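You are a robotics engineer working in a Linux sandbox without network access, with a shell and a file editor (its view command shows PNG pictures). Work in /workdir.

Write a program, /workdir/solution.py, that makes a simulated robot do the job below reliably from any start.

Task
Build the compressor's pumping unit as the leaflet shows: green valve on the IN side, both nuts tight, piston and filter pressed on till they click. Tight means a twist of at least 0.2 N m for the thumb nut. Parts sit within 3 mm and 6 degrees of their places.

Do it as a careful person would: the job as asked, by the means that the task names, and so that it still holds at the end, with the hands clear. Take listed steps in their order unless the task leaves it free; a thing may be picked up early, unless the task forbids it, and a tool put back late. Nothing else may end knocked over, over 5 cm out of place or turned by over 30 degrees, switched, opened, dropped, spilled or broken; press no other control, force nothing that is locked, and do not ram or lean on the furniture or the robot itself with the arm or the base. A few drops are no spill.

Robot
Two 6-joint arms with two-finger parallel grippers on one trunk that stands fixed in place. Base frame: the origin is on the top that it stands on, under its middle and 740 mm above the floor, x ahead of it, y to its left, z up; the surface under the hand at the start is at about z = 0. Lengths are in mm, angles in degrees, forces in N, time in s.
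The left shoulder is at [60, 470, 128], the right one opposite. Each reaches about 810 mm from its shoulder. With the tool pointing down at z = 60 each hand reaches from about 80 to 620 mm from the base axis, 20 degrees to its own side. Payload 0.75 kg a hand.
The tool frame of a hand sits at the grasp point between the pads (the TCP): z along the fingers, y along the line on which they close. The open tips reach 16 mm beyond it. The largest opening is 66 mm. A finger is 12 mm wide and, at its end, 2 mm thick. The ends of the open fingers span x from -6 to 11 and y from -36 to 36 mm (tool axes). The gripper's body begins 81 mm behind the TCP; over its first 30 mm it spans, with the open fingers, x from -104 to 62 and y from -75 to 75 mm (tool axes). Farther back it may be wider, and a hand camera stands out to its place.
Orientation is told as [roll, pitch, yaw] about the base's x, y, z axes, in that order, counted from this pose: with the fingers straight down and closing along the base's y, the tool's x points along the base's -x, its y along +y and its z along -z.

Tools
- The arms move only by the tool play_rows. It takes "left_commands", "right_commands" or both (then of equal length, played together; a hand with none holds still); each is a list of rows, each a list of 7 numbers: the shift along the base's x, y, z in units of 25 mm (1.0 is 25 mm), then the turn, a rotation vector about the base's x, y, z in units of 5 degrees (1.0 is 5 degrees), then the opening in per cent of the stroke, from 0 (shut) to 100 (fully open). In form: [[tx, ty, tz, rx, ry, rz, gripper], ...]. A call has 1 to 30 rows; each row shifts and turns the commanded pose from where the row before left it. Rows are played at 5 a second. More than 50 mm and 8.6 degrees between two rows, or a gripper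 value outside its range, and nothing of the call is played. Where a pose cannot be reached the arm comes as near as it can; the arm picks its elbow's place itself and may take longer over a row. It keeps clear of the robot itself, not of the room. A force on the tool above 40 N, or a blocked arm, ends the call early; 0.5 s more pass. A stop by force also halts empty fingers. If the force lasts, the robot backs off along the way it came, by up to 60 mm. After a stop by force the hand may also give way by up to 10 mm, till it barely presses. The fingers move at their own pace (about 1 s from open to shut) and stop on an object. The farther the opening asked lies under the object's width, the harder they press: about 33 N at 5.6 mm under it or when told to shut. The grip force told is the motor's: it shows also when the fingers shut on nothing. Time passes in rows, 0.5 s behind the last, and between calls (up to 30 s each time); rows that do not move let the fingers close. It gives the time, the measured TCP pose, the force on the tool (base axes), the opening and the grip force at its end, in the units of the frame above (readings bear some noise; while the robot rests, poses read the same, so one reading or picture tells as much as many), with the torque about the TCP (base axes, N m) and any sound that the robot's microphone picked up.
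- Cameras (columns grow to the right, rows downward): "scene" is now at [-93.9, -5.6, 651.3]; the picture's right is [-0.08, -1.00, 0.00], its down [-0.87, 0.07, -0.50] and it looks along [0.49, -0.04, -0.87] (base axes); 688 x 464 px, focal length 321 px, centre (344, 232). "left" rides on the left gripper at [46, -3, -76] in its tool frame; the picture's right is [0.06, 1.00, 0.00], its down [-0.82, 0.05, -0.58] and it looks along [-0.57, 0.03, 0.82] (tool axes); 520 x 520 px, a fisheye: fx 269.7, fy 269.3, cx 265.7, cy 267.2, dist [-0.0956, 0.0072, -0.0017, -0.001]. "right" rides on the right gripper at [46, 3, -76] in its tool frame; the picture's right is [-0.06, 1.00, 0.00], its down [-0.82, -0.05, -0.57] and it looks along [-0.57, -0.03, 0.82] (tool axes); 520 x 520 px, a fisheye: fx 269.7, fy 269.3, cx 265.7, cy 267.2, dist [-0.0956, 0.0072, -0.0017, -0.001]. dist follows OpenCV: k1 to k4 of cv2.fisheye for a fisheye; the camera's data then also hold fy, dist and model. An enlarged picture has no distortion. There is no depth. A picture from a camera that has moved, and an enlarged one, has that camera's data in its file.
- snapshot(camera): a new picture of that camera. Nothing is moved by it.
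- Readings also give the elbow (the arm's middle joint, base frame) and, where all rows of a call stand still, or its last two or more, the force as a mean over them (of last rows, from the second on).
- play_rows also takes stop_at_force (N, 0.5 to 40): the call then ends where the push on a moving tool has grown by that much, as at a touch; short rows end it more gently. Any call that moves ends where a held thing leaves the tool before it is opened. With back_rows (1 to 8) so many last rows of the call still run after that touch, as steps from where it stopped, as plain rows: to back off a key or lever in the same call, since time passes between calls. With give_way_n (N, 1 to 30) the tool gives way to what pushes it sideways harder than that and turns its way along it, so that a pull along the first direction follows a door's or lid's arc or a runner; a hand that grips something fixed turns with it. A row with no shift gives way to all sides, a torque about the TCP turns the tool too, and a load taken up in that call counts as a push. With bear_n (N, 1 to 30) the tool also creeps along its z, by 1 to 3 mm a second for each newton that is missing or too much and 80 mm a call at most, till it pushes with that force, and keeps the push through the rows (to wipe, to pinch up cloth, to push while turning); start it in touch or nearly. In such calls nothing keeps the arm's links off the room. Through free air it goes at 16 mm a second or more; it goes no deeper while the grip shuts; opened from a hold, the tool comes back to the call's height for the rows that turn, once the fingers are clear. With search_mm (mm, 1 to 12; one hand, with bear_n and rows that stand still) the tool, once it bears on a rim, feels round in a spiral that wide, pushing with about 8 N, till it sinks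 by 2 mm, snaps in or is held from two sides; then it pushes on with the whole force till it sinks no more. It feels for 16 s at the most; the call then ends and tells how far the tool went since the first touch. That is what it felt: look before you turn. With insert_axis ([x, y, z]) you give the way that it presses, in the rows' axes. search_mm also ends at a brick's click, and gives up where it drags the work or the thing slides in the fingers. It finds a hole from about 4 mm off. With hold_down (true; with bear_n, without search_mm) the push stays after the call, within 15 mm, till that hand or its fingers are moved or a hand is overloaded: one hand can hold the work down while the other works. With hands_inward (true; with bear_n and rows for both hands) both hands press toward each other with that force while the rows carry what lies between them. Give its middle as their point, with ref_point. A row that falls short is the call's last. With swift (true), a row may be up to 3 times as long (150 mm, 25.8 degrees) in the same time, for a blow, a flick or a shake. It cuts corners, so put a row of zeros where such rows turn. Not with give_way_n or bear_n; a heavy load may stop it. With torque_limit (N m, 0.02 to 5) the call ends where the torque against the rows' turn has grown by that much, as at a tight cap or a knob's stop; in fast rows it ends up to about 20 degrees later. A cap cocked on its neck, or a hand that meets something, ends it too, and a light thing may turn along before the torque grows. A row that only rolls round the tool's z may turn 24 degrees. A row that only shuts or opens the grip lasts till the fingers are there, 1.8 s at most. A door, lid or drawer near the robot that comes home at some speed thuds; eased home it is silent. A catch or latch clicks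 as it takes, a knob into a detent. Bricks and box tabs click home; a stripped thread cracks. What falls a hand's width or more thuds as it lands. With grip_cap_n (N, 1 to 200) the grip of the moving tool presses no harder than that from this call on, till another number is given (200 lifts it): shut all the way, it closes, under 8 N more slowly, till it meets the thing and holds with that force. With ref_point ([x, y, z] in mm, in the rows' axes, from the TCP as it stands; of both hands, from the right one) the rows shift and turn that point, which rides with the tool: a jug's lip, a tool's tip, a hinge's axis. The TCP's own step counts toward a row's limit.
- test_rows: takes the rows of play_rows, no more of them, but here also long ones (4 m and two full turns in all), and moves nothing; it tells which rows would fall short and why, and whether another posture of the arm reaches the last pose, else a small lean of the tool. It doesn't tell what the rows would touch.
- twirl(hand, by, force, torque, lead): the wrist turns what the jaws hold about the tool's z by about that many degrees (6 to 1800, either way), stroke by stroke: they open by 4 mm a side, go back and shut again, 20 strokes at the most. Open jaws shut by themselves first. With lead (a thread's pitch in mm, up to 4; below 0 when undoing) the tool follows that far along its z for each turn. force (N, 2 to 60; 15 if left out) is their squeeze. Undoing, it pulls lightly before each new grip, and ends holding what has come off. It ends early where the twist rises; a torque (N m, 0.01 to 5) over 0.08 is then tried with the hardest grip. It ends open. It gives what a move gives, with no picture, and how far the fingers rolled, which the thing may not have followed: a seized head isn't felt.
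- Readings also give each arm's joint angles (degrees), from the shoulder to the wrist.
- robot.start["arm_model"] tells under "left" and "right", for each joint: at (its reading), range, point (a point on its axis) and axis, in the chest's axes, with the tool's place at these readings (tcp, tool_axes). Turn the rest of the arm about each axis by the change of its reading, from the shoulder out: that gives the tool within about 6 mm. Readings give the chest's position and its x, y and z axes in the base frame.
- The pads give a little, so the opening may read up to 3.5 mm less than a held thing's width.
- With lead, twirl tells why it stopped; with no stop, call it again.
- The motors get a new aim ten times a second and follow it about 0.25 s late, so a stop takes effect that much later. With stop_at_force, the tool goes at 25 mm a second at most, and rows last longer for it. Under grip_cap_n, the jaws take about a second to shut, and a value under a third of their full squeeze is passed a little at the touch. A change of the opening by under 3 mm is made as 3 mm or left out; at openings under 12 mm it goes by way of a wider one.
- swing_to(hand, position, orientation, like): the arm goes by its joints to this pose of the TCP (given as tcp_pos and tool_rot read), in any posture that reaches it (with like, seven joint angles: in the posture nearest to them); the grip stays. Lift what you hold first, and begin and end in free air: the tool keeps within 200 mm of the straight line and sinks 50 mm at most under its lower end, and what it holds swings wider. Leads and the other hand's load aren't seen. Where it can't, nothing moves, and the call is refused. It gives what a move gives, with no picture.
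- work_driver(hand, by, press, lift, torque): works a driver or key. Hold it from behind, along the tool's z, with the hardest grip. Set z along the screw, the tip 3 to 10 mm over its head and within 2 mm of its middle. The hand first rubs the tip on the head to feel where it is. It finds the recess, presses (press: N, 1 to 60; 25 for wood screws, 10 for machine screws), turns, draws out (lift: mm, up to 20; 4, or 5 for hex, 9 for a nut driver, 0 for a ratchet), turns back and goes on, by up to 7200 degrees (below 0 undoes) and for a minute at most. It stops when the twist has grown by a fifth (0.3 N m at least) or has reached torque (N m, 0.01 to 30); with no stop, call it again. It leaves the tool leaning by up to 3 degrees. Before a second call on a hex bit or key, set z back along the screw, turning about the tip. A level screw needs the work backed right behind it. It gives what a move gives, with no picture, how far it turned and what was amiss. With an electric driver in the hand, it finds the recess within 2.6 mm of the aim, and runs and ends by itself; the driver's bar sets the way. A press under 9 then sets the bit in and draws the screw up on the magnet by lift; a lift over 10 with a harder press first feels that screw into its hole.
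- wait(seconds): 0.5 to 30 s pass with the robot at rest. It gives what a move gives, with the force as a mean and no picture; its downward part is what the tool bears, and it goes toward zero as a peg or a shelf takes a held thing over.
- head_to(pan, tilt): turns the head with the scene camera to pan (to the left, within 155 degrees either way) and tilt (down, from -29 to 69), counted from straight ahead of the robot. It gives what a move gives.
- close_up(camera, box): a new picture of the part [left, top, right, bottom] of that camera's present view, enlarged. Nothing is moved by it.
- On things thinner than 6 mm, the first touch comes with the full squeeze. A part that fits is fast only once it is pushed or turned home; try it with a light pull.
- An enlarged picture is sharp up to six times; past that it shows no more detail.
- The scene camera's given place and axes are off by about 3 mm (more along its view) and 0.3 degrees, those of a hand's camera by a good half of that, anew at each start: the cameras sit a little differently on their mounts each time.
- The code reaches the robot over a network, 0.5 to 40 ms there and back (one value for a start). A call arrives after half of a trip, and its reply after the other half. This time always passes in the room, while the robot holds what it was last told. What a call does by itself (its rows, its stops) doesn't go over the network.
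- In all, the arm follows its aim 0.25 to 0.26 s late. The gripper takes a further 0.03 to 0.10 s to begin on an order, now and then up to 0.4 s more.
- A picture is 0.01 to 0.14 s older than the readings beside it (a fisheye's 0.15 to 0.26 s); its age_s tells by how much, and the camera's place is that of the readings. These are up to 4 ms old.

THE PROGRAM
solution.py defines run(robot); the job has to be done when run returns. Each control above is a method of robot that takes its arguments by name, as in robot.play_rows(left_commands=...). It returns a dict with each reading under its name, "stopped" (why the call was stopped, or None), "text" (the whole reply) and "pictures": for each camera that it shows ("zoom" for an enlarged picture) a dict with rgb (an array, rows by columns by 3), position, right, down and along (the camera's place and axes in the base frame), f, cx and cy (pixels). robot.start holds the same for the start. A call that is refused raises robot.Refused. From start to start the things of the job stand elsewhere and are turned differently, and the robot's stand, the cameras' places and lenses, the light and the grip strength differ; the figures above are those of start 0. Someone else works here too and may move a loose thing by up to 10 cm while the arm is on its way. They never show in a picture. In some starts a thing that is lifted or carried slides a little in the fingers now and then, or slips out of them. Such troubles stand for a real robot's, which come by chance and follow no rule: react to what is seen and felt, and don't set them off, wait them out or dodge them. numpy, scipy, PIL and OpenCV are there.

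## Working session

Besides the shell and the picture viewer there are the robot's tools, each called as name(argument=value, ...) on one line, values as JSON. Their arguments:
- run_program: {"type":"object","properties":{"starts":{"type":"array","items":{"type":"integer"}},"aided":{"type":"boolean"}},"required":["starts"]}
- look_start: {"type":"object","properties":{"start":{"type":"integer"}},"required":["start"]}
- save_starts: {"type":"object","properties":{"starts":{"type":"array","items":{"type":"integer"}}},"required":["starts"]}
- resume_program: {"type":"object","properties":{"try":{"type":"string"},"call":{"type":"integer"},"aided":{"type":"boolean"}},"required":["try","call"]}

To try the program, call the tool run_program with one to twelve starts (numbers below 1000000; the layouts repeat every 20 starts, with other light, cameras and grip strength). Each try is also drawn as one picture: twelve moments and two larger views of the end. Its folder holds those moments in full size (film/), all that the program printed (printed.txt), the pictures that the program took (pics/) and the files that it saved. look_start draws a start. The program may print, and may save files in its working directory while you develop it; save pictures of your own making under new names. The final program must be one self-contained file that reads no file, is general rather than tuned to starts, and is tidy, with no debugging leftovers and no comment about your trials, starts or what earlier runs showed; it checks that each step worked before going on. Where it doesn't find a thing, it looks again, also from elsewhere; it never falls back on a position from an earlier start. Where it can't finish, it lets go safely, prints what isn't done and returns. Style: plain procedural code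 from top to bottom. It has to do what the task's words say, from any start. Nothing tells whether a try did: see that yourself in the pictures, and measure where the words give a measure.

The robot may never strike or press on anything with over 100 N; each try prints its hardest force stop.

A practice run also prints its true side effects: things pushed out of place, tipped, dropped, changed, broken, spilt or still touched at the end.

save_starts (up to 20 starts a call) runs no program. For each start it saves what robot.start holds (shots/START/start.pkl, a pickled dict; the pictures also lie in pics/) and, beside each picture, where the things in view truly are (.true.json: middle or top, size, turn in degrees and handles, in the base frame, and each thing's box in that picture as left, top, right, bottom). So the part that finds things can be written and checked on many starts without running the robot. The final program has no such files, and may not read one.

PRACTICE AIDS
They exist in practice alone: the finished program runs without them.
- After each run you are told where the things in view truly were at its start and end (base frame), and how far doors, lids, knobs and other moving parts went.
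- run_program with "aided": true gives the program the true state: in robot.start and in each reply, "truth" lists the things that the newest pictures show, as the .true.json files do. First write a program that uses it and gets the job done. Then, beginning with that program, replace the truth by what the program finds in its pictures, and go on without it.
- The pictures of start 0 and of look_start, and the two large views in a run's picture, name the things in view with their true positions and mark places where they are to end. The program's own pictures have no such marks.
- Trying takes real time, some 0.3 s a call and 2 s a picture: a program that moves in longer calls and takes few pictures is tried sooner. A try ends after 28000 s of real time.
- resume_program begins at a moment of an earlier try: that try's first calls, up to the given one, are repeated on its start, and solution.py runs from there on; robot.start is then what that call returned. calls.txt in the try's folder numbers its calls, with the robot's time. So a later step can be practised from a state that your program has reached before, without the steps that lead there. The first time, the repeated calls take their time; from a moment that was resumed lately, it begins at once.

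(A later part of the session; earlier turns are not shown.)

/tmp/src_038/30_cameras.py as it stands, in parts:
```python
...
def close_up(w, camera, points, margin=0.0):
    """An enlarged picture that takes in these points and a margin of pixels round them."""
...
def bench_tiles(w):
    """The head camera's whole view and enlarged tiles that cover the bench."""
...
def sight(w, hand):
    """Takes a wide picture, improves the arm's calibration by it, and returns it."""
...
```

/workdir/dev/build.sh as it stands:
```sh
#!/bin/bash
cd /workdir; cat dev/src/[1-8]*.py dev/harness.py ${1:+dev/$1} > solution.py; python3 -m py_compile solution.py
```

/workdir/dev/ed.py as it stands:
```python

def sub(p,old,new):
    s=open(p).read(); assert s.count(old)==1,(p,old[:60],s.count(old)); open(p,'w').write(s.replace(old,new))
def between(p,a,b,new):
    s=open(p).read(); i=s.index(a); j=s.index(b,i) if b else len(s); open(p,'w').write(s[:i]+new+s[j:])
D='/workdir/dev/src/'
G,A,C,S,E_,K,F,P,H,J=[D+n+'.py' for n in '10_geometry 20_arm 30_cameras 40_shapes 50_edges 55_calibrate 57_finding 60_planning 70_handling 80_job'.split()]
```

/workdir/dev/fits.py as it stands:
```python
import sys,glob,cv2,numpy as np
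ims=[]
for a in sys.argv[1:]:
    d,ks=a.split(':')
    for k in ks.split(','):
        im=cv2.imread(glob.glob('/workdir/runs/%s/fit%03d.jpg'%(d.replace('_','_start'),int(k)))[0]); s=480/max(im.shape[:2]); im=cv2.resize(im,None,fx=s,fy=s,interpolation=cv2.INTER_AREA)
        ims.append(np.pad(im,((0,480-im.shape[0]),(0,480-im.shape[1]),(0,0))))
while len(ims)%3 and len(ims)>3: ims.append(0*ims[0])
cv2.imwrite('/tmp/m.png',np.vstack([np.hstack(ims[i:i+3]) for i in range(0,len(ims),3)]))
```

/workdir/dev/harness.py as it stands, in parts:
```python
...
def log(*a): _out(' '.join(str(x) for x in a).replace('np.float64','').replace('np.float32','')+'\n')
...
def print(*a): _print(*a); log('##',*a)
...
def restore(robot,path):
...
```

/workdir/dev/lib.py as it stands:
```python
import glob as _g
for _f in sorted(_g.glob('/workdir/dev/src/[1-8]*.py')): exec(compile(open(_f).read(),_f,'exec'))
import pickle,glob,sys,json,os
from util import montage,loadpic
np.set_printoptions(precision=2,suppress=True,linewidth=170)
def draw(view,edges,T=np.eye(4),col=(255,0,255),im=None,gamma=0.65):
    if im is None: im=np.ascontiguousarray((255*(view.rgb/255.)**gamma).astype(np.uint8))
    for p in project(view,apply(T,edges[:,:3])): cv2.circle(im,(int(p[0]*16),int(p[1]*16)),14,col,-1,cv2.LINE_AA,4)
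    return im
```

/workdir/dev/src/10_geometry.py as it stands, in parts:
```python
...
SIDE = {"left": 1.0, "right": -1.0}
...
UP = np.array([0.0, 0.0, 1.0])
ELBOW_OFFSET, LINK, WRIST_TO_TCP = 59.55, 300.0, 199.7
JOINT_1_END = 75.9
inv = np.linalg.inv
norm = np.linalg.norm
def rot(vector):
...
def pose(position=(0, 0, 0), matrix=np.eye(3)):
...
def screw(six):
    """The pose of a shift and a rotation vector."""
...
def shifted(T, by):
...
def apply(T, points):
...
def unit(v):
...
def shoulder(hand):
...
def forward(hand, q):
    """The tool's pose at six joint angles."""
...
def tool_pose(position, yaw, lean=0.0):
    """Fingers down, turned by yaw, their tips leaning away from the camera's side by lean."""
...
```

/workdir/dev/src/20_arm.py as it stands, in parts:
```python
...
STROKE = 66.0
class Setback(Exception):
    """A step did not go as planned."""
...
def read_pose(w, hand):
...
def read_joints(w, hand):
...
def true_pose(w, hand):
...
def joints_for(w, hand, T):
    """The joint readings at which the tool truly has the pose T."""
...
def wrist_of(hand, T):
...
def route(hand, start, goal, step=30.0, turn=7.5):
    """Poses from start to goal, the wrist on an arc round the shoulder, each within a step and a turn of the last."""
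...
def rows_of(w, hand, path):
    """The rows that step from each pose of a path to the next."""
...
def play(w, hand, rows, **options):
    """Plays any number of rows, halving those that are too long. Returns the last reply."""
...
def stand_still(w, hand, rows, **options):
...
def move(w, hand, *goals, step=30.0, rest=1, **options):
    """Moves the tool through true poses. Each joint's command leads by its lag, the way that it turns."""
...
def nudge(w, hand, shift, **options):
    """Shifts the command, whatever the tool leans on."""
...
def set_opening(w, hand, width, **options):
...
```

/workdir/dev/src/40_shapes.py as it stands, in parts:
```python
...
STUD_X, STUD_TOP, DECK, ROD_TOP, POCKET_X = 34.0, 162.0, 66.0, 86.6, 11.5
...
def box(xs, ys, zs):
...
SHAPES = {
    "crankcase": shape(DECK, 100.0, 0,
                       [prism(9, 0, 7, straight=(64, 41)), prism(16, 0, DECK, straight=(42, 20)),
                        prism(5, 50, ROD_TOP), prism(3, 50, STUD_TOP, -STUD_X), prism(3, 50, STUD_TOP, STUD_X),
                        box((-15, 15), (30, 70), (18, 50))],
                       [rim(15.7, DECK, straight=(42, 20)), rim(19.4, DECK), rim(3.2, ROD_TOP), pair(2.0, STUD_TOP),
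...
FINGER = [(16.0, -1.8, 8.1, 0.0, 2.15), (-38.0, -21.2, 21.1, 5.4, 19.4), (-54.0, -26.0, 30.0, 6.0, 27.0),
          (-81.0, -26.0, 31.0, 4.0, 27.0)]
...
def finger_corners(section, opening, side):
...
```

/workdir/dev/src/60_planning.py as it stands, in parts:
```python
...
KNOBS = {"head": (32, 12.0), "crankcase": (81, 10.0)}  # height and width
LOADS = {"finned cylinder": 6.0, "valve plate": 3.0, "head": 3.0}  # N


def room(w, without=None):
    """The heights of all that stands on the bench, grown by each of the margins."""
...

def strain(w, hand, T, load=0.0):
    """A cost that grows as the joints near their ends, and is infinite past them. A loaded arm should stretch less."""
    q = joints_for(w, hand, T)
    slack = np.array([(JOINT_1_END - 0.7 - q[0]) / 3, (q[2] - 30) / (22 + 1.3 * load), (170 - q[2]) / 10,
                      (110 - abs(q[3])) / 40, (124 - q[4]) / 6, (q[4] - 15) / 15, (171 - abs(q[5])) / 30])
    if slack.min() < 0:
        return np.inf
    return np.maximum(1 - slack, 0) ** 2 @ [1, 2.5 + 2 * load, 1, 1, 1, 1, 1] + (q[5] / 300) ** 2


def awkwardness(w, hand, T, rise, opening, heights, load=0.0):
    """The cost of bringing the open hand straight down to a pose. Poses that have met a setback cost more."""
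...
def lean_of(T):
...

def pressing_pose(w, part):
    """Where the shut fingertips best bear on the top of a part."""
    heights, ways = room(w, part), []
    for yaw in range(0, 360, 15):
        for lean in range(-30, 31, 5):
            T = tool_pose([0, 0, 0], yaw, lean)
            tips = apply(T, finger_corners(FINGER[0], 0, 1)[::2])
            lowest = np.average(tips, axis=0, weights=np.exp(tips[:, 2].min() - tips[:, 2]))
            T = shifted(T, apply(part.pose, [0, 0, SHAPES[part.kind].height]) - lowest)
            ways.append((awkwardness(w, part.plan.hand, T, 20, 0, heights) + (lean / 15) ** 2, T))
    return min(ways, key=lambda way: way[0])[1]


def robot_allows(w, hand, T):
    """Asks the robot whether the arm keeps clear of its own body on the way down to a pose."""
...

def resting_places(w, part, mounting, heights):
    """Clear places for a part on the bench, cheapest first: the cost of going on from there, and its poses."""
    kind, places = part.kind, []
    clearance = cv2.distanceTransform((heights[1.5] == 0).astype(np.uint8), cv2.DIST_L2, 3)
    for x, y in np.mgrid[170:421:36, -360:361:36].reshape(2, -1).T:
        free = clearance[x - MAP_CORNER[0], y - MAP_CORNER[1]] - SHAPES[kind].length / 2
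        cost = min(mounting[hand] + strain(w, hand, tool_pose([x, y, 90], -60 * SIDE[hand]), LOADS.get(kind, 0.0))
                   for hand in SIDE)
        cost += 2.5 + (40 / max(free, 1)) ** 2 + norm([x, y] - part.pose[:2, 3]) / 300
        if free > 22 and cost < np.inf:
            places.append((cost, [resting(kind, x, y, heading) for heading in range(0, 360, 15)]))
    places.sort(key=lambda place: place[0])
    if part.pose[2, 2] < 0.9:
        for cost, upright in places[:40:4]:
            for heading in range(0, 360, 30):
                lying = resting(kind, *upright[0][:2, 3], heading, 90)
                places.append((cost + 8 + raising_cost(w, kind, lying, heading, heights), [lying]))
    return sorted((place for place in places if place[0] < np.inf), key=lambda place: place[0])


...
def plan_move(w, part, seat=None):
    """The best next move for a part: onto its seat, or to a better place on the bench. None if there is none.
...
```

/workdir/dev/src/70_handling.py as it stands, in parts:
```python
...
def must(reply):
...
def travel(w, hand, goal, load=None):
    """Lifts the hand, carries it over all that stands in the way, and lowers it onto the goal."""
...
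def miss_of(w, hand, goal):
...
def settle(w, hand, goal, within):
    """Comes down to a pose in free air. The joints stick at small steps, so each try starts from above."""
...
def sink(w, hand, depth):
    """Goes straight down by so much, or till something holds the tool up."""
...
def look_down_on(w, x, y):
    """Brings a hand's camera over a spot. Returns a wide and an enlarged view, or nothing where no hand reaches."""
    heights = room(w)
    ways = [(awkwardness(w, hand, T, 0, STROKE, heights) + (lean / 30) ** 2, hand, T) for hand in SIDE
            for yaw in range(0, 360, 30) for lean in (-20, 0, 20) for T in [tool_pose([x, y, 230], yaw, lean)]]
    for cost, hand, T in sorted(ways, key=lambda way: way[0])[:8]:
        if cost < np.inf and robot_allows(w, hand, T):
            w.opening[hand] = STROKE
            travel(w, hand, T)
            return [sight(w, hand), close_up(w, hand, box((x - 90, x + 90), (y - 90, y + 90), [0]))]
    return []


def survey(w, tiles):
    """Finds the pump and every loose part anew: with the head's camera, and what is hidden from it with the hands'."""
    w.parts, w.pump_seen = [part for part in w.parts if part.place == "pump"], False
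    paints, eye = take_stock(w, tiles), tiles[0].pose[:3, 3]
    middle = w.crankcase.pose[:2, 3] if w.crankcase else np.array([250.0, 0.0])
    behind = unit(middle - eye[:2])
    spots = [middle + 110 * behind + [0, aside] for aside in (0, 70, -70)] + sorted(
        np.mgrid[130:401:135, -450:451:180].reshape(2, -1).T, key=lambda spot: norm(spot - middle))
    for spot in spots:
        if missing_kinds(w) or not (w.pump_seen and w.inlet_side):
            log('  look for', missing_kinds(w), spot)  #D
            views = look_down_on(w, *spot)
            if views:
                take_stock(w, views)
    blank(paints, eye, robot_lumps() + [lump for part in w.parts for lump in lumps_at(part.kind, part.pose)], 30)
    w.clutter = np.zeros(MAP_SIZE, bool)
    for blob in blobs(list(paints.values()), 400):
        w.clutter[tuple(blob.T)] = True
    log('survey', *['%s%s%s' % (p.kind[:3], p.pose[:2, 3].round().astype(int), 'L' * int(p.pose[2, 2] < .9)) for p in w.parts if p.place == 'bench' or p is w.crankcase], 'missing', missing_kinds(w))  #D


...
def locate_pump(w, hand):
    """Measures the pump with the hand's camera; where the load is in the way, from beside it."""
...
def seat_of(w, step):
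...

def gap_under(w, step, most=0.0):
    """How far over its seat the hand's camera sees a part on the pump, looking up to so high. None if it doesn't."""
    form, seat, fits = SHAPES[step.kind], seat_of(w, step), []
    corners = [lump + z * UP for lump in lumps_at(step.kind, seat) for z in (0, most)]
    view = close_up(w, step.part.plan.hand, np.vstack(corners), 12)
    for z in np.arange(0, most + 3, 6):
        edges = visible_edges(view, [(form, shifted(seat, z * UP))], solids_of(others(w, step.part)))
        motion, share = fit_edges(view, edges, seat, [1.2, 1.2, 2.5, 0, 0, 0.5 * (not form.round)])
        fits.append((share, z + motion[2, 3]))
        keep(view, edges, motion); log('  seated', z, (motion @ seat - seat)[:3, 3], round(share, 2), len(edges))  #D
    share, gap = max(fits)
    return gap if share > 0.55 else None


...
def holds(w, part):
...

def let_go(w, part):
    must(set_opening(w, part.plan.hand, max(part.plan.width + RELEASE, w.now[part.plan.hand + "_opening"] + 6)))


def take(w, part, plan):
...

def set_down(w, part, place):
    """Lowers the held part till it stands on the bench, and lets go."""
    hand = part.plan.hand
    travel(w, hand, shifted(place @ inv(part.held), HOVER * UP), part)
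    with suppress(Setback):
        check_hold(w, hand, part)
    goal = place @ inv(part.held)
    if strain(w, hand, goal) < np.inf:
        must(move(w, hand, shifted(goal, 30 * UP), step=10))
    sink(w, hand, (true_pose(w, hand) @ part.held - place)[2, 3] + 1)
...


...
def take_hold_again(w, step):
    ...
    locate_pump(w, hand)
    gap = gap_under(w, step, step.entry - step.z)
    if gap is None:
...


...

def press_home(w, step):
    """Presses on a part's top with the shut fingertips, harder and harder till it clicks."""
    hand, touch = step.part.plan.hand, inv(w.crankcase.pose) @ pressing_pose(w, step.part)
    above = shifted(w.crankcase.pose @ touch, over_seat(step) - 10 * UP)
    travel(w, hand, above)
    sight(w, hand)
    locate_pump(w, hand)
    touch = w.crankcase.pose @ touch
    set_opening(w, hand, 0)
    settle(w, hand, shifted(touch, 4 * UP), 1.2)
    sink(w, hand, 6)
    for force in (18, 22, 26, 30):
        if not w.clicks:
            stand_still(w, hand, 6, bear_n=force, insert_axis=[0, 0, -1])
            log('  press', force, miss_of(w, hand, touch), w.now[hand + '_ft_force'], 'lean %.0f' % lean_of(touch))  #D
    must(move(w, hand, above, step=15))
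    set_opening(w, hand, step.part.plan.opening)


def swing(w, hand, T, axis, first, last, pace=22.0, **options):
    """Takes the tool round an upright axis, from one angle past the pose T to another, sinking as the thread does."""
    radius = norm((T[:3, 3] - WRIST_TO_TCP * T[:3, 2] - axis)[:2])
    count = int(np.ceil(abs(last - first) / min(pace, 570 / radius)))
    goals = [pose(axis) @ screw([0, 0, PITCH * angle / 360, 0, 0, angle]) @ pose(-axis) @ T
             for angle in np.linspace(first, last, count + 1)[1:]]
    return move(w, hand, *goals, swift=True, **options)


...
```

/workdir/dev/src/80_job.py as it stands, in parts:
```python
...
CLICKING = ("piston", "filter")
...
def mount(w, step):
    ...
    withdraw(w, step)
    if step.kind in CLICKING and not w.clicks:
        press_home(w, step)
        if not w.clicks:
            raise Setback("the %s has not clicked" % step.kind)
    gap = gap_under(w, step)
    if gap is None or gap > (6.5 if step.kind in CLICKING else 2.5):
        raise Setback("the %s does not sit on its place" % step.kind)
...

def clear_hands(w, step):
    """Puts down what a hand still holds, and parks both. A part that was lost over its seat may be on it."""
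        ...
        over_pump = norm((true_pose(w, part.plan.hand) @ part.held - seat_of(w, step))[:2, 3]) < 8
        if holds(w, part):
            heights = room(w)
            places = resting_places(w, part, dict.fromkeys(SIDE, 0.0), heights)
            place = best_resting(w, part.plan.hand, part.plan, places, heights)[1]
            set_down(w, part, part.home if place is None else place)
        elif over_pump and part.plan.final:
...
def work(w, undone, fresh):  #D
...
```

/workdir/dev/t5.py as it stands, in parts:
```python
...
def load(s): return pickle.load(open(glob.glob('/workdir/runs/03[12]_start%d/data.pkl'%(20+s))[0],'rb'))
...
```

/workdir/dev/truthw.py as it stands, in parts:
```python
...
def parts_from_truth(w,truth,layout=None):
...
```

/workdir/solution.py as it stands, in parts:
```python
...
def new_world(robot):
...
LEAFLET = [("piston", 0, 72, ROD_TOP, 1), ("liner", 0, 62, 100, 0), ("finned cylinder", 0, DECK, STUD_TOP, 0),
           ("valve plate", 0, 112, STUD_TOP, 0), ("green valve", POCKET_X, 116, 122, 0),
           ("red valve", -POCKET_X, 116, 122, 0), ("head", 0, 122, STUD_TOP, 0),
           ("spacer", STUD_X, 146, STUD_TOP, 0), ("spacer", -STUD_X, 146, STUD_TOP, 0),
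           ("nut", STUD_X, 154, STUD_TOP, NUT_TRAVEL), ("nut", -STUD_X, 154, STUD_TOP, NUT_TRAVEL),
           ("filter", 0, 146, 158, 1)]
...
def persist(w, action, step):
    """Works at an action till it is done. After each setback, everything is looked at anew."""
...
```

```bash
cd /workdir
python3 - <<'EOF'
exec(open('/workdir/dev/ed.py').read())
sub(P,'''def strain(w, hand, T, load=0.0):
    """A cost that grows as the joints near their ends, and is infinite past them. A loaded arm should stretch less."""
    q = joints_for(w, hand, T)
    slack = np.array([(JOINT_1_END - 0.7 - q[0]) / 3, (q[2] - 30) / (22 + 1.3 * load), (170 - q[2]) / 10,
                      (110 - abs(q[3])) / 40, (124 - q[4]) / 6, (q[4] - 15) / 15, (171 - abs(q[5])) / 30])
    if slack.min() < 0:
        return np.inf
    return np.maximum(1 - slack, 0) ** 2 @ [1, 2.5 + 2 * load, 1, 1, 1, 1, 1] + (q[5] / 300) ** 2
''','''def shoulder_torque(hand, T, q, load):
    """What the shoulder bears, in N m, of the arm's weight and a load."""
    elbow = rot([0, q[1], 0])[0] @ [ELBOW_OFFSET, 0, LINK]
    return (7.9 * (elbow + norm(wrist_of(hand, T)[:2])) + (4 + load) * norm((T[:3, 3] - shoulder(hand))[:2])) / 1000


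def strain(w, hand, T, load=0.0):
    """A cost that grows as the joints near their ends, and is infinite past them. A load should be held close."""
    q = joints_for(w, hand, T)
    slack = np.array([(JOINT_1_END - 0.7 - q[0]) / 3, (q[2] - 30) / (22 + load), (170 - q[2]) / 10,
                      (110 - abs(q[3])) / 40, (124 - q[4]) / 6, (q[4] - 15) / 15, (171 - abs(q[5])) / 30])
    if slack.min() < 0:
        return np.inf
    overload = max(shoulder_torque(hand, T, q, load) - EASY_TORQUE, 0)
    return np.maximum(1 - slack, 0) ** 2 @ [1, 2.5 + load, 1, 1, 1, 1, 1] + (q[5] / 300) ** 2 + 6 * overload ** 2
''')
sub(P,'''LOADS = {"finned cylinder": 6.0, "valve plate": 3.0, "head": 3.0}  # N
''','''LOADS = {"finned cylinder": 6.2, "valve plate": 3.0, "head": 3.0}  # N
EASY_TORQUE = 10.3  # N m
''')
EOF
cat dev/tplan.py; cat dev/truthw.py | head -40
```

```text
from lib import *
import time
exec(open('truthw.py').read())
L=pickle.load(open('layouts.pkl','rb'))
def robot_allows(w,h,T): return True
log=print
import lib; lib.log=print; lib.robot_allows=robot_allows
STEPS=[('piston',0,72),('liner',0,62),('finned cylinder',0,66),('valve plate',0,112),('green valve',-11.5,116),('red valve',11.5,116),('head',0,122),('spacer',-34,146),('spacer',34,146),('nut',-34,154),('nut',34,154),('filter',0,146)]
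for s in map(int,sys.argv[1:]):
    w=SimpleNamespace(setbacks=[],error={h:np.zeros(18) for h in SIDE}); parts_from_truth(w,L[s],s); out=[]; t0=time.time()
    w.steps=[SimpleNamespace(kind=k,x=x,z=z) for k,x,z,*_ in LEAFLET]; w.inlet_side=-1; w.pump_home=w.crankcase.pose[:3,3].copy()
    if s in (4,) or os.environ.get('S'):
        r=plan_shift(w)
        if r:
            print('shift',r[1],r[0].hand,lean_of(r[0].tool),r[0].cost)
            for part in in_the_way(w,r[1]):
                p=plan_move(w,part); print(' clear',part.kind,p and p.goal[:2,3])
                if p: part.pose=p.goal
            w.crankcase.pose=shifted(w.crankcase.pose,r[1])
    for k,x,z in STEPS:
        part=[p for p in w.parts if p.kind==k and p.place=='bench'][0]; seat=w.crankcase.pose@pose([x,0,z]); o=k[:3]+':'
        for i in range(4):
            p=plan_move(w,part,seat)
            if p is None: o+='NONE%s'%part.pose[:2,3].astype(int); break
            o+='%s%d/%d%s'%(p.hand[0].upper(),round(lean_of(p.tool)),round(lean_of(p.goal@inv(p.held))),'!' if p.cost>4 else '')
            if p.sweep: o+='s%d'%p.sweep
            if not p.clean: o+='~%.0f'%p.cost
            qq=min(inverse(p.hand,shifted(p.tool,45*UP))[2],inverse(p.hand,shifted(p.goal@inv(p.held),(182-z if p.final else 45)*UP))[2])
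            if qq<(50 if k=='finned cylinder' else 42): o+='!q%d'%qq
            if not p.final and p.goal[2,2]<.9: o+='lie'
            part.pose=p.goal
            if p.final: break
            o+='>'
        part.pose=seat; part.place='pump'
        if ('!' in o or '~' in o or 'NONE' in o or o.count('>')>1+(k=='filter') or os.environ.get('V')): out.append(o)
    print(s,w.crankcase.pose[:2,3].astype(int),' '.join(out),'%.0fs'%(time.time()-t0),flush=True)
KIND={'cylinder liner':'liner','finned cylinder':'finned cylinder','valve plate':'valve plate','inlet valve':'green valve','outlet valve':'red valve','cylinder head':'head','black spacer':'spacer','piston':'piston','thumb nut':'nut','intake filter':'filter'}
CRANK={10:(230,-120),12:(180,-20),16:(180,-20),18:(230,-120)}
EASEL={10:(540,-100,-88),12:(510,-76,-93),16:(490,-20,-90),18:(540,-130,-88)}
def parts_from_truth(w,truth,layout=None):
    w.parts=[]; c=CRANK.get(layout); e=EASEL.get(layout)
    for t in truth:
        if t['name']=='pump crankcase': c=t['centre'][:2]
        if t['name']=='leaflet': e=(*t['centre'][:2],t['yaw'])
        if t['name'] in KIND:
            k=KIND[t['name']]; lying=45<t['tilt']<135
            w.parts.append(SimpleNamespace(kind=k,pose=resting(k,*t['centre'][:2],t['yaw']+(FILTER_TURN if lying else 0),90 if lying else 0),place='bench'))
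    w.crankcase=SimpleNamespace(kind='crankcase',pose=pose([c[0]-10,c[1],0],rot([0,0,-90])),place='pump'); w.parts.append(w.crankcase)
    T=pose([*e[:2],0],rot([0,0,e[2]+90]))@pose([-97,0,0]); w.clutter=np.zeros(MAP_SIZE,bool); w.easel=w.furniture=[apply(T, box((z / 2 - 4, 200), (-212, 212), (0, z + 10))) for z in range(0, 270, 10)]
FILTER_TURN=180
```

```bash
cd /workdir/dev; cat lib.py; cat > tblock.py <<'EOF'
from lib import *
import time
exec(open('truthw.py').read())
L=pickle.load(open('layouts.pkl','rb'))
import lib; lib.log=print; lib.robot_allows=robot_allows=lambda *a:True
def tau(w,h,T,load): return shoulder_torque(h,T,joints_for(w,h,T),load)
for s in map(int,sys.argv[1:]):
    w=SimpleNamespace(setbacks=[],error={h:np.zeros(18) for h in SIDE}); parts_from_truth(w,L[s],s); t0=time.time()
    for k,z in (('piston',72),('liner',62)):
        part=[p for p in w.parts if p.kind==k][0]; part.pose=w.crankcase.pose@pose([0,0,z]); part.place='pump'
    k='finned cylinder'; part=[p for p in w.parts if p.kind==k][0]; seat=w.crankcase.pose@pose([0,0,66]); o=str(part.pose[:2,3].astype(int))
    for i in range(4):
        p=plan_move(w,part,seat)
        if p is None: o+='NONE'; break
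        G=p.goal@inv(p.held); rise=116 if p.final else 45
        o+=' %s%d/%d%s t%.1f/%.1f/%.1f c%.1f'%(p.hand[0].upper(),round(lean_of(p.tool)),round(lean_of(G)),'' if p.clean else '~',tau(w,p.hand,p.tool,6.2),tau(w,p.hand,G,6.2),tau(w,p.hand,shifted(G,rise*UP),6.2),p.total)
        part.pose=p.goal
        if p.final: break
        o+=' > %s'%p.goal[:2,3].astype(int)
    print(s,w.crankcase.pose[:2,3].astype(int),o,'%.0fs'%(time.time()-t0),flush=True)
EOF
(python3 tblock.py 0 1 2 3 5 6 7 8 9 10 > /tmp/a.txt 2>&1 & python3 tblock.py 11 12 13 14 15 16 17 18 19 4 > /tmp/b.txt 2>&1; wait); cat /tmp/a.txt /tmp/b.txt
```

```text
import glob as _g
for _f in sorted(_g.glob('/workdir/dev/src/[1-8]*.py')): exec(compile(open(_f).read(),_f,'exec'))
import pickle,glob,sys,json,os
from util import montage,loadpic
np.set_printoptions(precision=2,suppress=True,linewidth=170)
def draw(view,edges,T=np.eye(4),col=(255,0,255),im=None,gamma=0.65):
    if im is None: im=np.ascontiguousarray((255*(view.rgb/255.)**gamma).astype(np.uint8))
    for p in project(view,apply(T,edges[:,:3])): cv2.circle(im,(int(p[0]*16),int(p[1]*16)),14,col,-1,cv2.LINE_AA,4)
    return im
0 [320  30] [386 326] L-10/-10 t7.8/10.4/10.4 c0.7 1s
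1 [270  80] [393 225] L0/0 t8.7/9.3/9.2 c0.1 1s
2 [270  80] [390 205] L0/0 t9.0/9.3/9.2 c0.0 1s
3 [270  80] [359 438] L0/0 t6.0/9.3/9.2 c0.0 1s
5 [220 -20] [353  26] L25/25 t10.9/9.9/9.7 c4.1 1s
6 [220 -20] [330 199] L15/15 t7.3/10.3/10.3 c0.7 1s
7 [270 -20] [353 245] L20/20 t6.8/10.6/10.5 c1.6 1s
8 [320  30] [427 205] L-10/-10 t9.8/10.4/10.4 c0.7 1s
9 [220 -70] [290 317] L-30/-30 t7.1/10.7/10.6 c4.0 2s
10 [ 220 -120] [319  16] R-30/-30 t11.0/6.4/6.1 c6.3 2s
11 [320  30] [464  52] L-45/-45~ t11.1/8.3/8.2 c11.8 > [206 216] L-10/-10 t6.3/10.4/10.4 c0.7 6s
12 [170 -20] [ 34 152] L-45/-45~ t7.8/7.8/7.7 c10.9 > [170 216] L25/25 t4.1/9.5/9.3 c2.9 3s
13 [270  30] [332 213] L5/5 t7.6/10.2/10.1 c0.1 1s
14 [320  30] [356 258] L-10/-10 t7.8/10.4/10.4 c0.7 1s
15 [220  30] [317 185] L0/0 t8.0/9.9/9.9 c0.1 1s
16 [170 -20] [251 224] L25/25 t6.2/9.5/9.3 c2.7 1s
17 [270  80] [266 470] L0/0 t3.6/9.3/9.2 c0.1 1s
18 [ 220 -120] [ 93 185] L-40/-40~ t3.6/10.7/10.5 c19.1 > [350 -36] R-20/-20 t10.9/8.9/8.8 c3.5 2s
19 [170 -20] [-16 222] L-45/-45~ t3.3/6.7/6.5 c12.1 > [170 288] L25/25 t2.4/9.5/9.3 c2.6 3s
4 [120  30] [162 238]NONE 1s
```

```bash
cd /workdir; cut -c1-200 runs/045_start50/log.txt | head -40
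```

```text
  labels 1.35 -1
survey cra[ 219 -120] val[170 132] nut[ 303 -403] nut[ 173 -391] fin[317  16] gre[ 393 -170] fil[125 -88]L hea[ 427 -409] spa[ 204 -460] pis[ 42 186] spa[407 -12] red[ 301 -344] lin[255 205] missing [
== checkpoint cal call 34 t 53.4
piston left leans 25/25 cost 1.4/4.7 True   t 53.4 call 35
[0]  locate piston [0.6 0.3 0.9] 0.98
  settle [ 1.2 -1.2 10.9] [-0.   0.3 -0.3]
  gripped 30.2 25.2 [ 0.   0.5 -0.4]
[1]  fit crankcase [ 0.6  0.2 -0.3] [-0.   0.  -0.3] [0.86] 275
[2]  fit piston [ 0.  -0.8  0.2] [-0.   0.1 -0. ] [0.93] 271
  settle [-0.4  1.7  9.3] [ 0.8  0.4 -0. ]
  sink 9>8.2 12>8.6 4>0.2 4>0.1 left 1.4 [0.1, 0.2, 13.7]
  foot at [-0.6 -0.4  1.5]
[3]  fit crankcase [-2.2  0.7 -1.7] [-0.  -0.  -0.3] [0.46, 0.48] 293
## Trouble with the piston: the pump is not where it was
survey cra[ 219 -120] val[170 132] nut[ 173 -391] nut[ 304 -403] fin[317  16] fil[125 -88]L gre[ 393 -170] spa[ 204 -460] hea[ 427 -409] spa[407 -12] red[ 301 -344] lin[255 205] missing []
[4]  fit crankcase [ 0.7 -0.4  0.3] [-0.  -0.  -0.2] [0.92] 263
[5]  seated 0.0 [0.1 0.4 2. ] 0.95 262
[6]  seated 6.0 [ 0.1  0.4 -3.9] 0.95 262
[7]  seated 12.0 [ 0.1  0.4 -9.8] 0.96 262
  settle [2.3 2.9 6.6] [-0.7  0.5 -0.4]
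  sink 3>0.1 3>0.0 3>0.3 3>0.0 left 0.7 [0.7, 2.4, 13.4]
[8]  fit crankcase [-3.  -0.9  0.1] [ 0.   0.  -0.1] [0.47, 0.45] 292
## Trouble with the piston: the pump is not where it was
survey cra[ 219 -122] val[170 132] nut[ 304 -403] nut[ 173 -391] fin[317  16] fil[125 -88]L gre[ 393 -170] hea[ 427 -409] spa[ 204 -460] red[ 301 -344] spa[407 -12] lin[255 205] missing []
[9]  fit crankcase [ 0.7  0.1 -0.2] [-0.   0.  -0.1] [0.93] 263
[10]  seated 0.0 [0.2 0.2 1.8] 0.95 264
[11]  seated 6.0 [ 0.2  0.2 -4. ] 0.94 264
[12]  seated 12.0 [ 0.2  0.3 -9.9] 0.95 264
  settle [-3.1  3.2  6.1] [ 0.2 -0.6  1.4]
  sink 3>0.1 3>0.1 3>0.0 3>0.2 left 0.6 [-0.3, 0.9, 16.0]
[13]  fit crankcase [-3.8 -1.  -0.2] [-0.  -0.   0.2] [0.43, 0.39] 287
## Trouble with the piston: the pump is not where it was
survey cra[ 220 -124] val[170 132] nut[ 304 -403] nut[ 172 -391] fin[317  16] fil[125 -88]L gre[ 393 -170] spa[ 204 -460] hea[ 427 -409] spa[407 -12] red[ 301 -344] lin[255 205] missing []
[14]  fit crankcase [ 0.6  0.2 -0.2] [-0.   0.  -0.1] [0.91] 262
[15]  seated 0.0 [0.1 0.2 1.9] 0.95 264
[16]  seated 6.0 [ 0.1  0.2 -4. ] 0.96 264
[17]  seated 12.0 [ 0.1  0.3 -9.9] 0.96 263
  settle [-3.7  0.4  7. ] [1.4 1.3 0.9] [0.2 0.3 0.6]
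  sink 3>0.1 3>0.1 3>-0.0 3>0.1 left 0.6 [-0.2, 1.4, 13.2]
[18]  fit crankcase [-3.9 -0.3  0.1] [-0.   0.   0.1] [0.38, 0.34] 284
```

```bash
cd /workdir/dev; cat > t50.py <<'EOF'
from lib import *
w,n=pickle.load(open('/workdir/runs/045_start50/cp_cal.pkl','rb')); w.setbacks=[]
part=[p for p in w.parts if p.kind=='piston'][0]; part.pose=w.crankcase.pose@pose([0,0,73]); part.place='pump'
for h in SIDE:
    part.plan=SimpleNamespace(hand=h); T=pressing_pose(w,part)
    print(h,lean_of(T),joints_for(w,h,T),joints_for(w,h,shifted(T,100*UP)),strain(w,h,T))
EOF
python3 t50.py; cd ..; python3 dev/fits.py 045_50:1,3,8
```

```text
left 20.0 [ 72.02  40.41  50.83  10.77  67.71 -14.85] [ 71.97  51.16  10.91  10.4   96.72 -11.75] 0.009546218234382089
right -0.0 [ 65.85   9.28  99.94  -1.45  71.96 -22.78] [ 65.89   6.05  84.77  -1.44  90.36 -22.79] 0.005763873596385985
```

View /tmp/m.png

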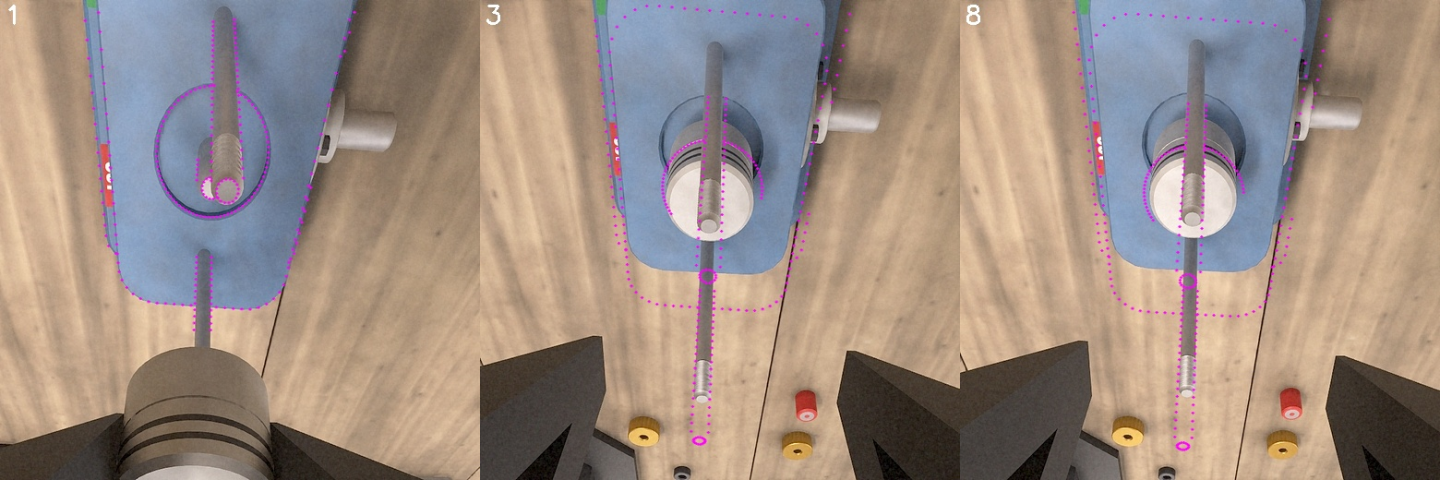

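```bash
cd /workdir; python3 - <<'EOF'
exec(open('/workdir/dev/ed.py').read())
between(P,'def pressing_pose','def robot_allows','''def pressing_pose(w, part, rise):
    """The hand whose shut fingertips best bear on the top of a part, and its pose there."""
    heights, ways = room(w, part), []
    for yaw in range(0, 360, 15):
        for lean in range(-30, 31, 5):
            T = tool_pose([0, 0, 0], yaw, lean)
            tips = apply(T, finger_corners(FINGER[0], 0, 1)[::2])
            lowest = np.average(tips, axis=0, weights=np.exp(tips[:, 2].min() - tips[:, 2]))
            T = shifted(T, apply(part.pose, [0, 0, SHAPES[part.kind].height]) - lowest)
            ways += [(awkwardness(w, hand, T, rise, 0, heights) + (lean / 15) ** 2 + (hand != part.plan.hand), hand, T)
                     for hand in SIDE]
    way = first_allowed(w, ways)
    if way is None:
        raise Setback("no hand can press on the " + part.kind)
    return way


''')
sub(P,'def resting_places','''def first_allowed(w, ways):
    """The hand and pose of the cheapest of these ways that the robot allows, or None."""
    return next(((hand, T) for cost, hand, T in sorted(ways, key=lambda way: way[0])[:8]
                 if cost < np.inf and robot_allows(w, hand, T)), None)


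def resting_places''')
between(H,'    for cost, hand, T in sorted(ways','def survey','''    hand, T = first_allowed(w, ways) or (None, None)
    if hand is None:
        return []
    w.opening[hand] = STROKE
    travel(w, hand, T)
    return [sight(w, hand), close_up(w, hand, box((x - 90, x + 90), (y - 90, y + 90), [0]))]


''')
between(H,'def press_home','def swing','''def press_home(w, step):
    """Presses on a part's top with shut fingertips, harder and harder till it clicks. Returns the hand that did."""
    rise = STUD_TOP + 10 - step.z
    hand, touch = pressing_pose(w, step.part, rise)
    above, touch = shifted(touch, rise * UP), inv(w.crankcase.pose) @ touch
    w.opening[hand] = STROKE
    travel(w, hand, above)
    sight(w, hand)
    locate_pump(w, hand)
    touch = w.crankcase.pose @ touch
    set_opening(w, hand, 0)
    settle(w, hand, shifted(touch, 4 * UP), 1.2)
    sink(w, hand, 6)
    for force in (18, 22, 26, 30):
        if not w.clicks:
            stand_still(w, hand, 6, bear_n=force, insert_axis=[0, 0, -1])
            log('  press', hand, force, miss_of(w, hand, touch), w.now[hand + '_ft_force'], 'lean %.0f' % lean_of(touch))  #D
    must(move(w, hand, shifted(touch, 25 * UP), above, step=15))
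    set_opening(w, hand, STROKE)
    if not w.clicks:
        raise Setback("the %s has not clicked" % step.kind)
    return hand


''')
sub(H,'def gap_under(w, step, most=0.0):\n    """How far over its seat the hand\'s camera','def gap_under(w, hand, step, most=0.0):\n    """How far over its seat a hand\'s camera')
sub(H,'close_up(w, step.part.plan.hand, np.vstack(corners), 12)','close_up(w, hand, np.vstack(corners), 12)')
sub(H,'gap_under(w, step, step.entry - step.z)','gap_under(w, hand, step, step.entry - step.z)')
sub(J,'''    if step.kind in CLICKING and not w.clicks:
        press_home(w, step)
        if not w.clicks:
            raise Setback("the %s has not clicked" % step.kind)
    gap = gap_under(w, step)
''','''    hand = press_home(w, step) if step.kind in CLICKING and not w.clicks else step.part.plan.hand
    gap = gap_under(w, hand, step)
''')
# relief before letting go
sub(H,'''def let_go(w, part):
    must(set_opening''','''def let_go(w, part):
    """Stops bearing down, and opens the fingers."""
    must(nudge(w, part.plan.hand, 0.5 * UP))
    must(set_opening''')
# heavy load far out
sub(H,'def set_down','''def draw_in(w, part):
    """Where a load is too far out for the shoulder, the elbow lifts it and the wrist curls it inward."""
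    hand, q = part.plan.hand, read_joints(w, part.plan.hand)
    if shoulder_torque(hand, read_pose(w, hand), q, part.plan.load) > EASY_TORQUE + 1:
        T = forward(hand, q - [0, 0, 10, 0, 0, 0])
        wrist = shoulder(hand) + wrist_of(hand, T)
        curl = screw(np.r_[wrist, 45 * unit(np.cross(UP, wrist_of(hand, T)))]) @ pose(-wrist)
        must(play(w, hand, rows_of(w, hand, [read_pose(w, hand), T, *route(hand, T, curl @ T)])))


def set_down''')
sub(J,'''        if holds(w, part):
            heights = room(w)
''','''        if holds(w, part):
            if not over_pump:
                draw_in(w, part)
            heights = room(w)
''')
EOF
grep -n "let_go" dev/src/*.py
```

```text
dev/src/70_handling.py:258:def let_go(w, part):
dev/src/70_handling.py:308:    let_go(w, part)
dev/src/70_handling.py:316:    let_go(w, w.crankcase)
dev/src/70_handling.py:368:    let_go(w, step.part)
dev/src/70_handling.py:422:    let_go(w, nut)
```

```bash
cd /workdir; python3 - <<'EOF'
exec(open('/workdir/dev/ed.py').read())
sub(H,"    must(nudge(w, part.plan.hand, 0.5 * UP))\n","    nudge(w, part.plan.hand, 0.5 * UP)\n")
sub(H,"45 * unit(np.cross(UP, wrist_of(hand, T)))","min(45, 122 - q[4]) * unit(np.cross(UP, wrist_of(hand, T)))")
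EOF
cat > dev/expF.py <<'EOF'
def run(robot):
    global EASY_TORQUE, robot_allows
    w=restore(robot,'/workdir/runs/045_start51/cp_1.pkl'); h='left'; w.opening[h]=43
    step=w.steps[2]; part=[p for p in w.parts if p.kind==step.kind][0]
    EASY_TORQUE=99; ra=robot_allows; robot_allows=lambda *a:True
    plan=plan_move(w,part,seat_of(w,step)); EASY_TORQUE=10.3; robot_allows=ra
    log(lean_of(plan.tool),lean_of(true_pose(w,h)))
    part.plan=plan; part.held=plan.held; part.place='hand'; part.home=part.pose; plan.final=False
    clear_hands(w,step); log('cleared',part.pose[:3,3]); survey(w,bench_tiles(w))
    work(w,w.steps[2:4],False)
EOF
dev/build.sh expF.py
```

```text
(no output)
```

resume_program(try="045_start51", call=108)

```text
start 51: the program ran to its end; ended at 309 s after 93 calls; force stops 0; side effects: none; picture: runs/051_start51/film.png
truly, at the start (base frame, mm): cylinder liner middle [142.0, 114.0, 25.0], turned -6.0 degrees; finned cylinder middle [464.0, 52.0, 23.0], turned 95.0 degrees; valve plate middle [425.0, 331.0, 5.0], turned 81.0 degrees; inlet valve middle [337.0, -331.0, 10.0], turned -173.0 degrees; outlet valve middle [354.0, 197.0, 10.0], turned 37.0 degrees; cylinder head middle [146.0, -101.0, 18.0], turned -177.0 degrees; black spacer middle [458.0, 154.0, 4.0], turned 8.0 degrees; black spacer middle [362.0, -142.0, 4.0], turned -73.0 degrees; piston middle [309.0, 320.0, 14.0], turned 167.0 degrees; thumb nut middle [247.0, -207.0, 7.0], turned 170.0 degrees; thumb nut middle [388.0, -244.0, 7.0], turned -6.0 degrees; intake filter middle [268.0, -93.0, 15.0], turned 163.0 degrees; pump crankcase middle [330.0, 30.0, 81.0], turned -90.0 degrees; leaflet middle [666.0, 52.0, 133.0], turned -89.0 degrees
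truly, at the end (base frame, mm): cylinder liner middle [319.0, 32.0, 87.0], turned 39.0 degrees; finned cylinder middle [319.0, 32.0, 89.0], turned 90.0 degrees; valve plate middle [319.0, 32.0, 117.0], turned 90.0 degrees; inlet valve middle [337.0, -331.0, 10.0], turned -173.0 degrees; outlet valve middle [354.0, 197.0, 10.0], turned 37.0 degrees; cylinder head middle [146.0, -101.0, 18.0], turned -177.0 degrees; black spacer middle [458.0, 154.0, 4.0], turned 8.0 degrees; black spacer middle [362.0, -142.0, 4.0], turned -73.0 degrees; piston middle [319.0, 31.0, 86.0], turned 121.0 degrees; thumb nut middle [247.0, -207.0, 7.0], turned 170.0 degrees; thumb nut middle [388.0, -244.0, 7.0], turned -6.0 degrees; intake filter middle [268.0, -93.0, 15.0], turned 163.0 degrees; pressure gauge middle [290.0, 673.0, 43.0], turned -90.0 degrees; regulator bonnet middle [405.0, 670.0, 32.0], turned -90.0 degrees; wooden stand middle [290.0, 725.0, 11.0], turned -90.0 degrees; blue coupler middle [290.0, 777.0, 34.0], turned -90.0 degrees
```

```bash
cd /workdir; grep -H -E "^## Trouble" runs/03[3-9]_*/log.txt runs/045_*/log.txt | sed 's/runs\///; s/\/log.txt:## Trouble with the//' | cut -c1-120 | grep -v -E "force on the tool|does not sit|pump is not|cannot get|does not go" | uniq -c | head -50
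```

```text
      1 033_start41 finned cylinder: the finned cylinder is not where it was
      1 034_start40 piston: the piston is not where it was
      1 034_start40 nut: there is no nut that a hand can get at
      1 034_start41 filter: the filter is not where it was
      1 034_start46 nut: the fingers have missed the nut
      1 034_start46 nut: the fingers slip on the nut
      1 034_start48 piston: the piston is not where it was
      1 038_start47 head: stopped in row 7 (right hand): the held thing left the tool; the commanded pose 
      1 038_start47 nut: the nut is not where it was
      1 038_start58 finned cylinder: the fingers have missed the finned cylinder
      1 038_start58 finned cylinder: the finned cylinder is not where it was
      3 038_start58 finned cylinder: there is no finned cylinder that a hand can get at
      1 038_start66 filter: the filter is not where it was
      7 038_start66 filter: there is no filter that a hand can get at
      3 039_start49 finned cylinder: the finned cylinder is not where it was
      1 039_start49 finned cylinder: there is no finned cylinder that a hand can get at
      1 039_start55 valve plate: the valve plate is not where it was
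      1 039_start55 valve plate: stopped in row 5 (left hand): the held thing left the tool; the commanded pose i
      1 039_start56 finned cylinder: the finned cylinder is not where it was
      1 039_start59 finned cylinder: stopped in row 7 (left hand): the held thing left the tool; the commanded pose i
      1 039_start59 spacer: the fingers have missed the spacer
      1 045_start44 liner: the liner is not where it was
      1 045_start54 piston: the piston is not where it was
      1 045_start54 nut: stopped in row 7 (left hand): the held thing left the tool; the commanded pose i
      1 045_start57 piston: the piston is not where it was
      1 045_start58 piston: the piston is not where it was
      1 045_start60 red valve: the red valve is not where it was
      1 045_start66 finned cylinder: the finned cylinder is not where it was
```

```bash
cd /workdir; for d in runs/038_* runs/039_* runs/045_*; do grep -H -B3 -E "^  >> .*(left the|leaves|thud|slip)" $d/log.txt | cut -c1-210 | sed 's/runs\///; s/\/log.txt//' ; done | head -70
```

```text
038_start47-[24]  locate head [0.  0.4 0.1] 0.97
038_start47-  settle [ 0.  -1.2  8.5] [-0.2  0.3  0.5]
038_start47-  gripped 51.8 23.0 [-0.5  0.5  0. ]
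038_start47:  >> 205 play_rows stopped in row 7 (right hand): the held thing left the tool; the commanded pose is now the measured one
039_start55-[18]  locate valve plate [-0.2  0.3  1.7] 0.99
039_start55-  settle [ 1.2 -0.1  8.8] [-1.   0.5  0.5]
039_start55-  gripped 51.8 27.3 [-1.3  0.4 -0.6]
039_start55:  >> 212 play_rows stopped in row 5 (left hand): the held thing left the tool; the commanded pose is now the measured one
039_start59-[13]  locate finned cylinder [-0.4 -0.   0.5] 0.99
039_start59-  settle [ 0.1  1.8 10.4] [-0.3 -1.4 -0.8]
039_start59-  gripped 53.4 25.3 [-0.6 -1.  -1. ]
039_start59:  >> 127 play_rows stopped in row 7 (left hand): the held thing left the tool; the commanded pose is now the measured one
045_start54-  twist 0.11 z 156.3 [ 5.5  1.3 17.9] 25.0 24.0 
045_start54-[61]  locate nut [-0.1  0.4 -0.3] 0.95
045_start54-  settle [-0.7 -0.8  8.9] [-0.5  0.   0.9]
045_start54:  >> 515 play_rows stopped in row 7 (left hand): the held thing left the tool; the commanded pose is now the measured one
```

```bash
cd /workdir; python3 - <<'EOF'
exec(open('/workdir/dev/ed.py').read())
between(J,'def run(robot)',None,'''def run(robot):
    w = new_world(robot)
    w.steps = [SimpleNamespace(kind=kind, x=x, z=z, entry=entry, rest=rest, part=None)
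               for kind, x, z, entry, rest in LEAFLET]
    undone = list(w.steps)
    if persist(w, prepare, undone[0]):
        while undone and persist(w, mount, undone[0]):
            undone.pop(0)
    persist(w, clear_hands, (undone or w.steps)[0])
    if undone:
        print("Not done:", ", ".join(step.kind for step in undone))
''')
s=open('/workdir/dev/harness.py').read()
open('/workdir/dev/harness.py','w').write(s+'''

def work(w,undone,fresh=False):
    while undone and persist(w, mount, undone[0]): undone.pop(0)
    persist(w, clear_hands, (undone or w.steps)[0])
    if undone: print("Not done:", ", ".join(step.kind for step in undone))
''')
EOF
cat > dev/final.sh <<'EOF'
#!/bin/bash
# final build: no dev lines, no harness
cd /workdir; cat dev/src/[1-8]*.py | grep -v '#D$' | python3 -c "import sys;print(sys.stdin.read().rstrip())" > solution.py; python3 -m py_compile solution.py; python3 -m pyflakes solution.py 2>/dev/null; wc -l solution.py; grep -n -E "log\(|keep\(|checkpoint|trail\b" solution.py
EOF
chmod +x dev/final.sh; dev/final.sh; dev/build.sh
```

```text
1783 solution.py
338:    r, g, b = np.moveaxis(np.log(rgb.astype(np.float32) + 4), -1, 0)
```

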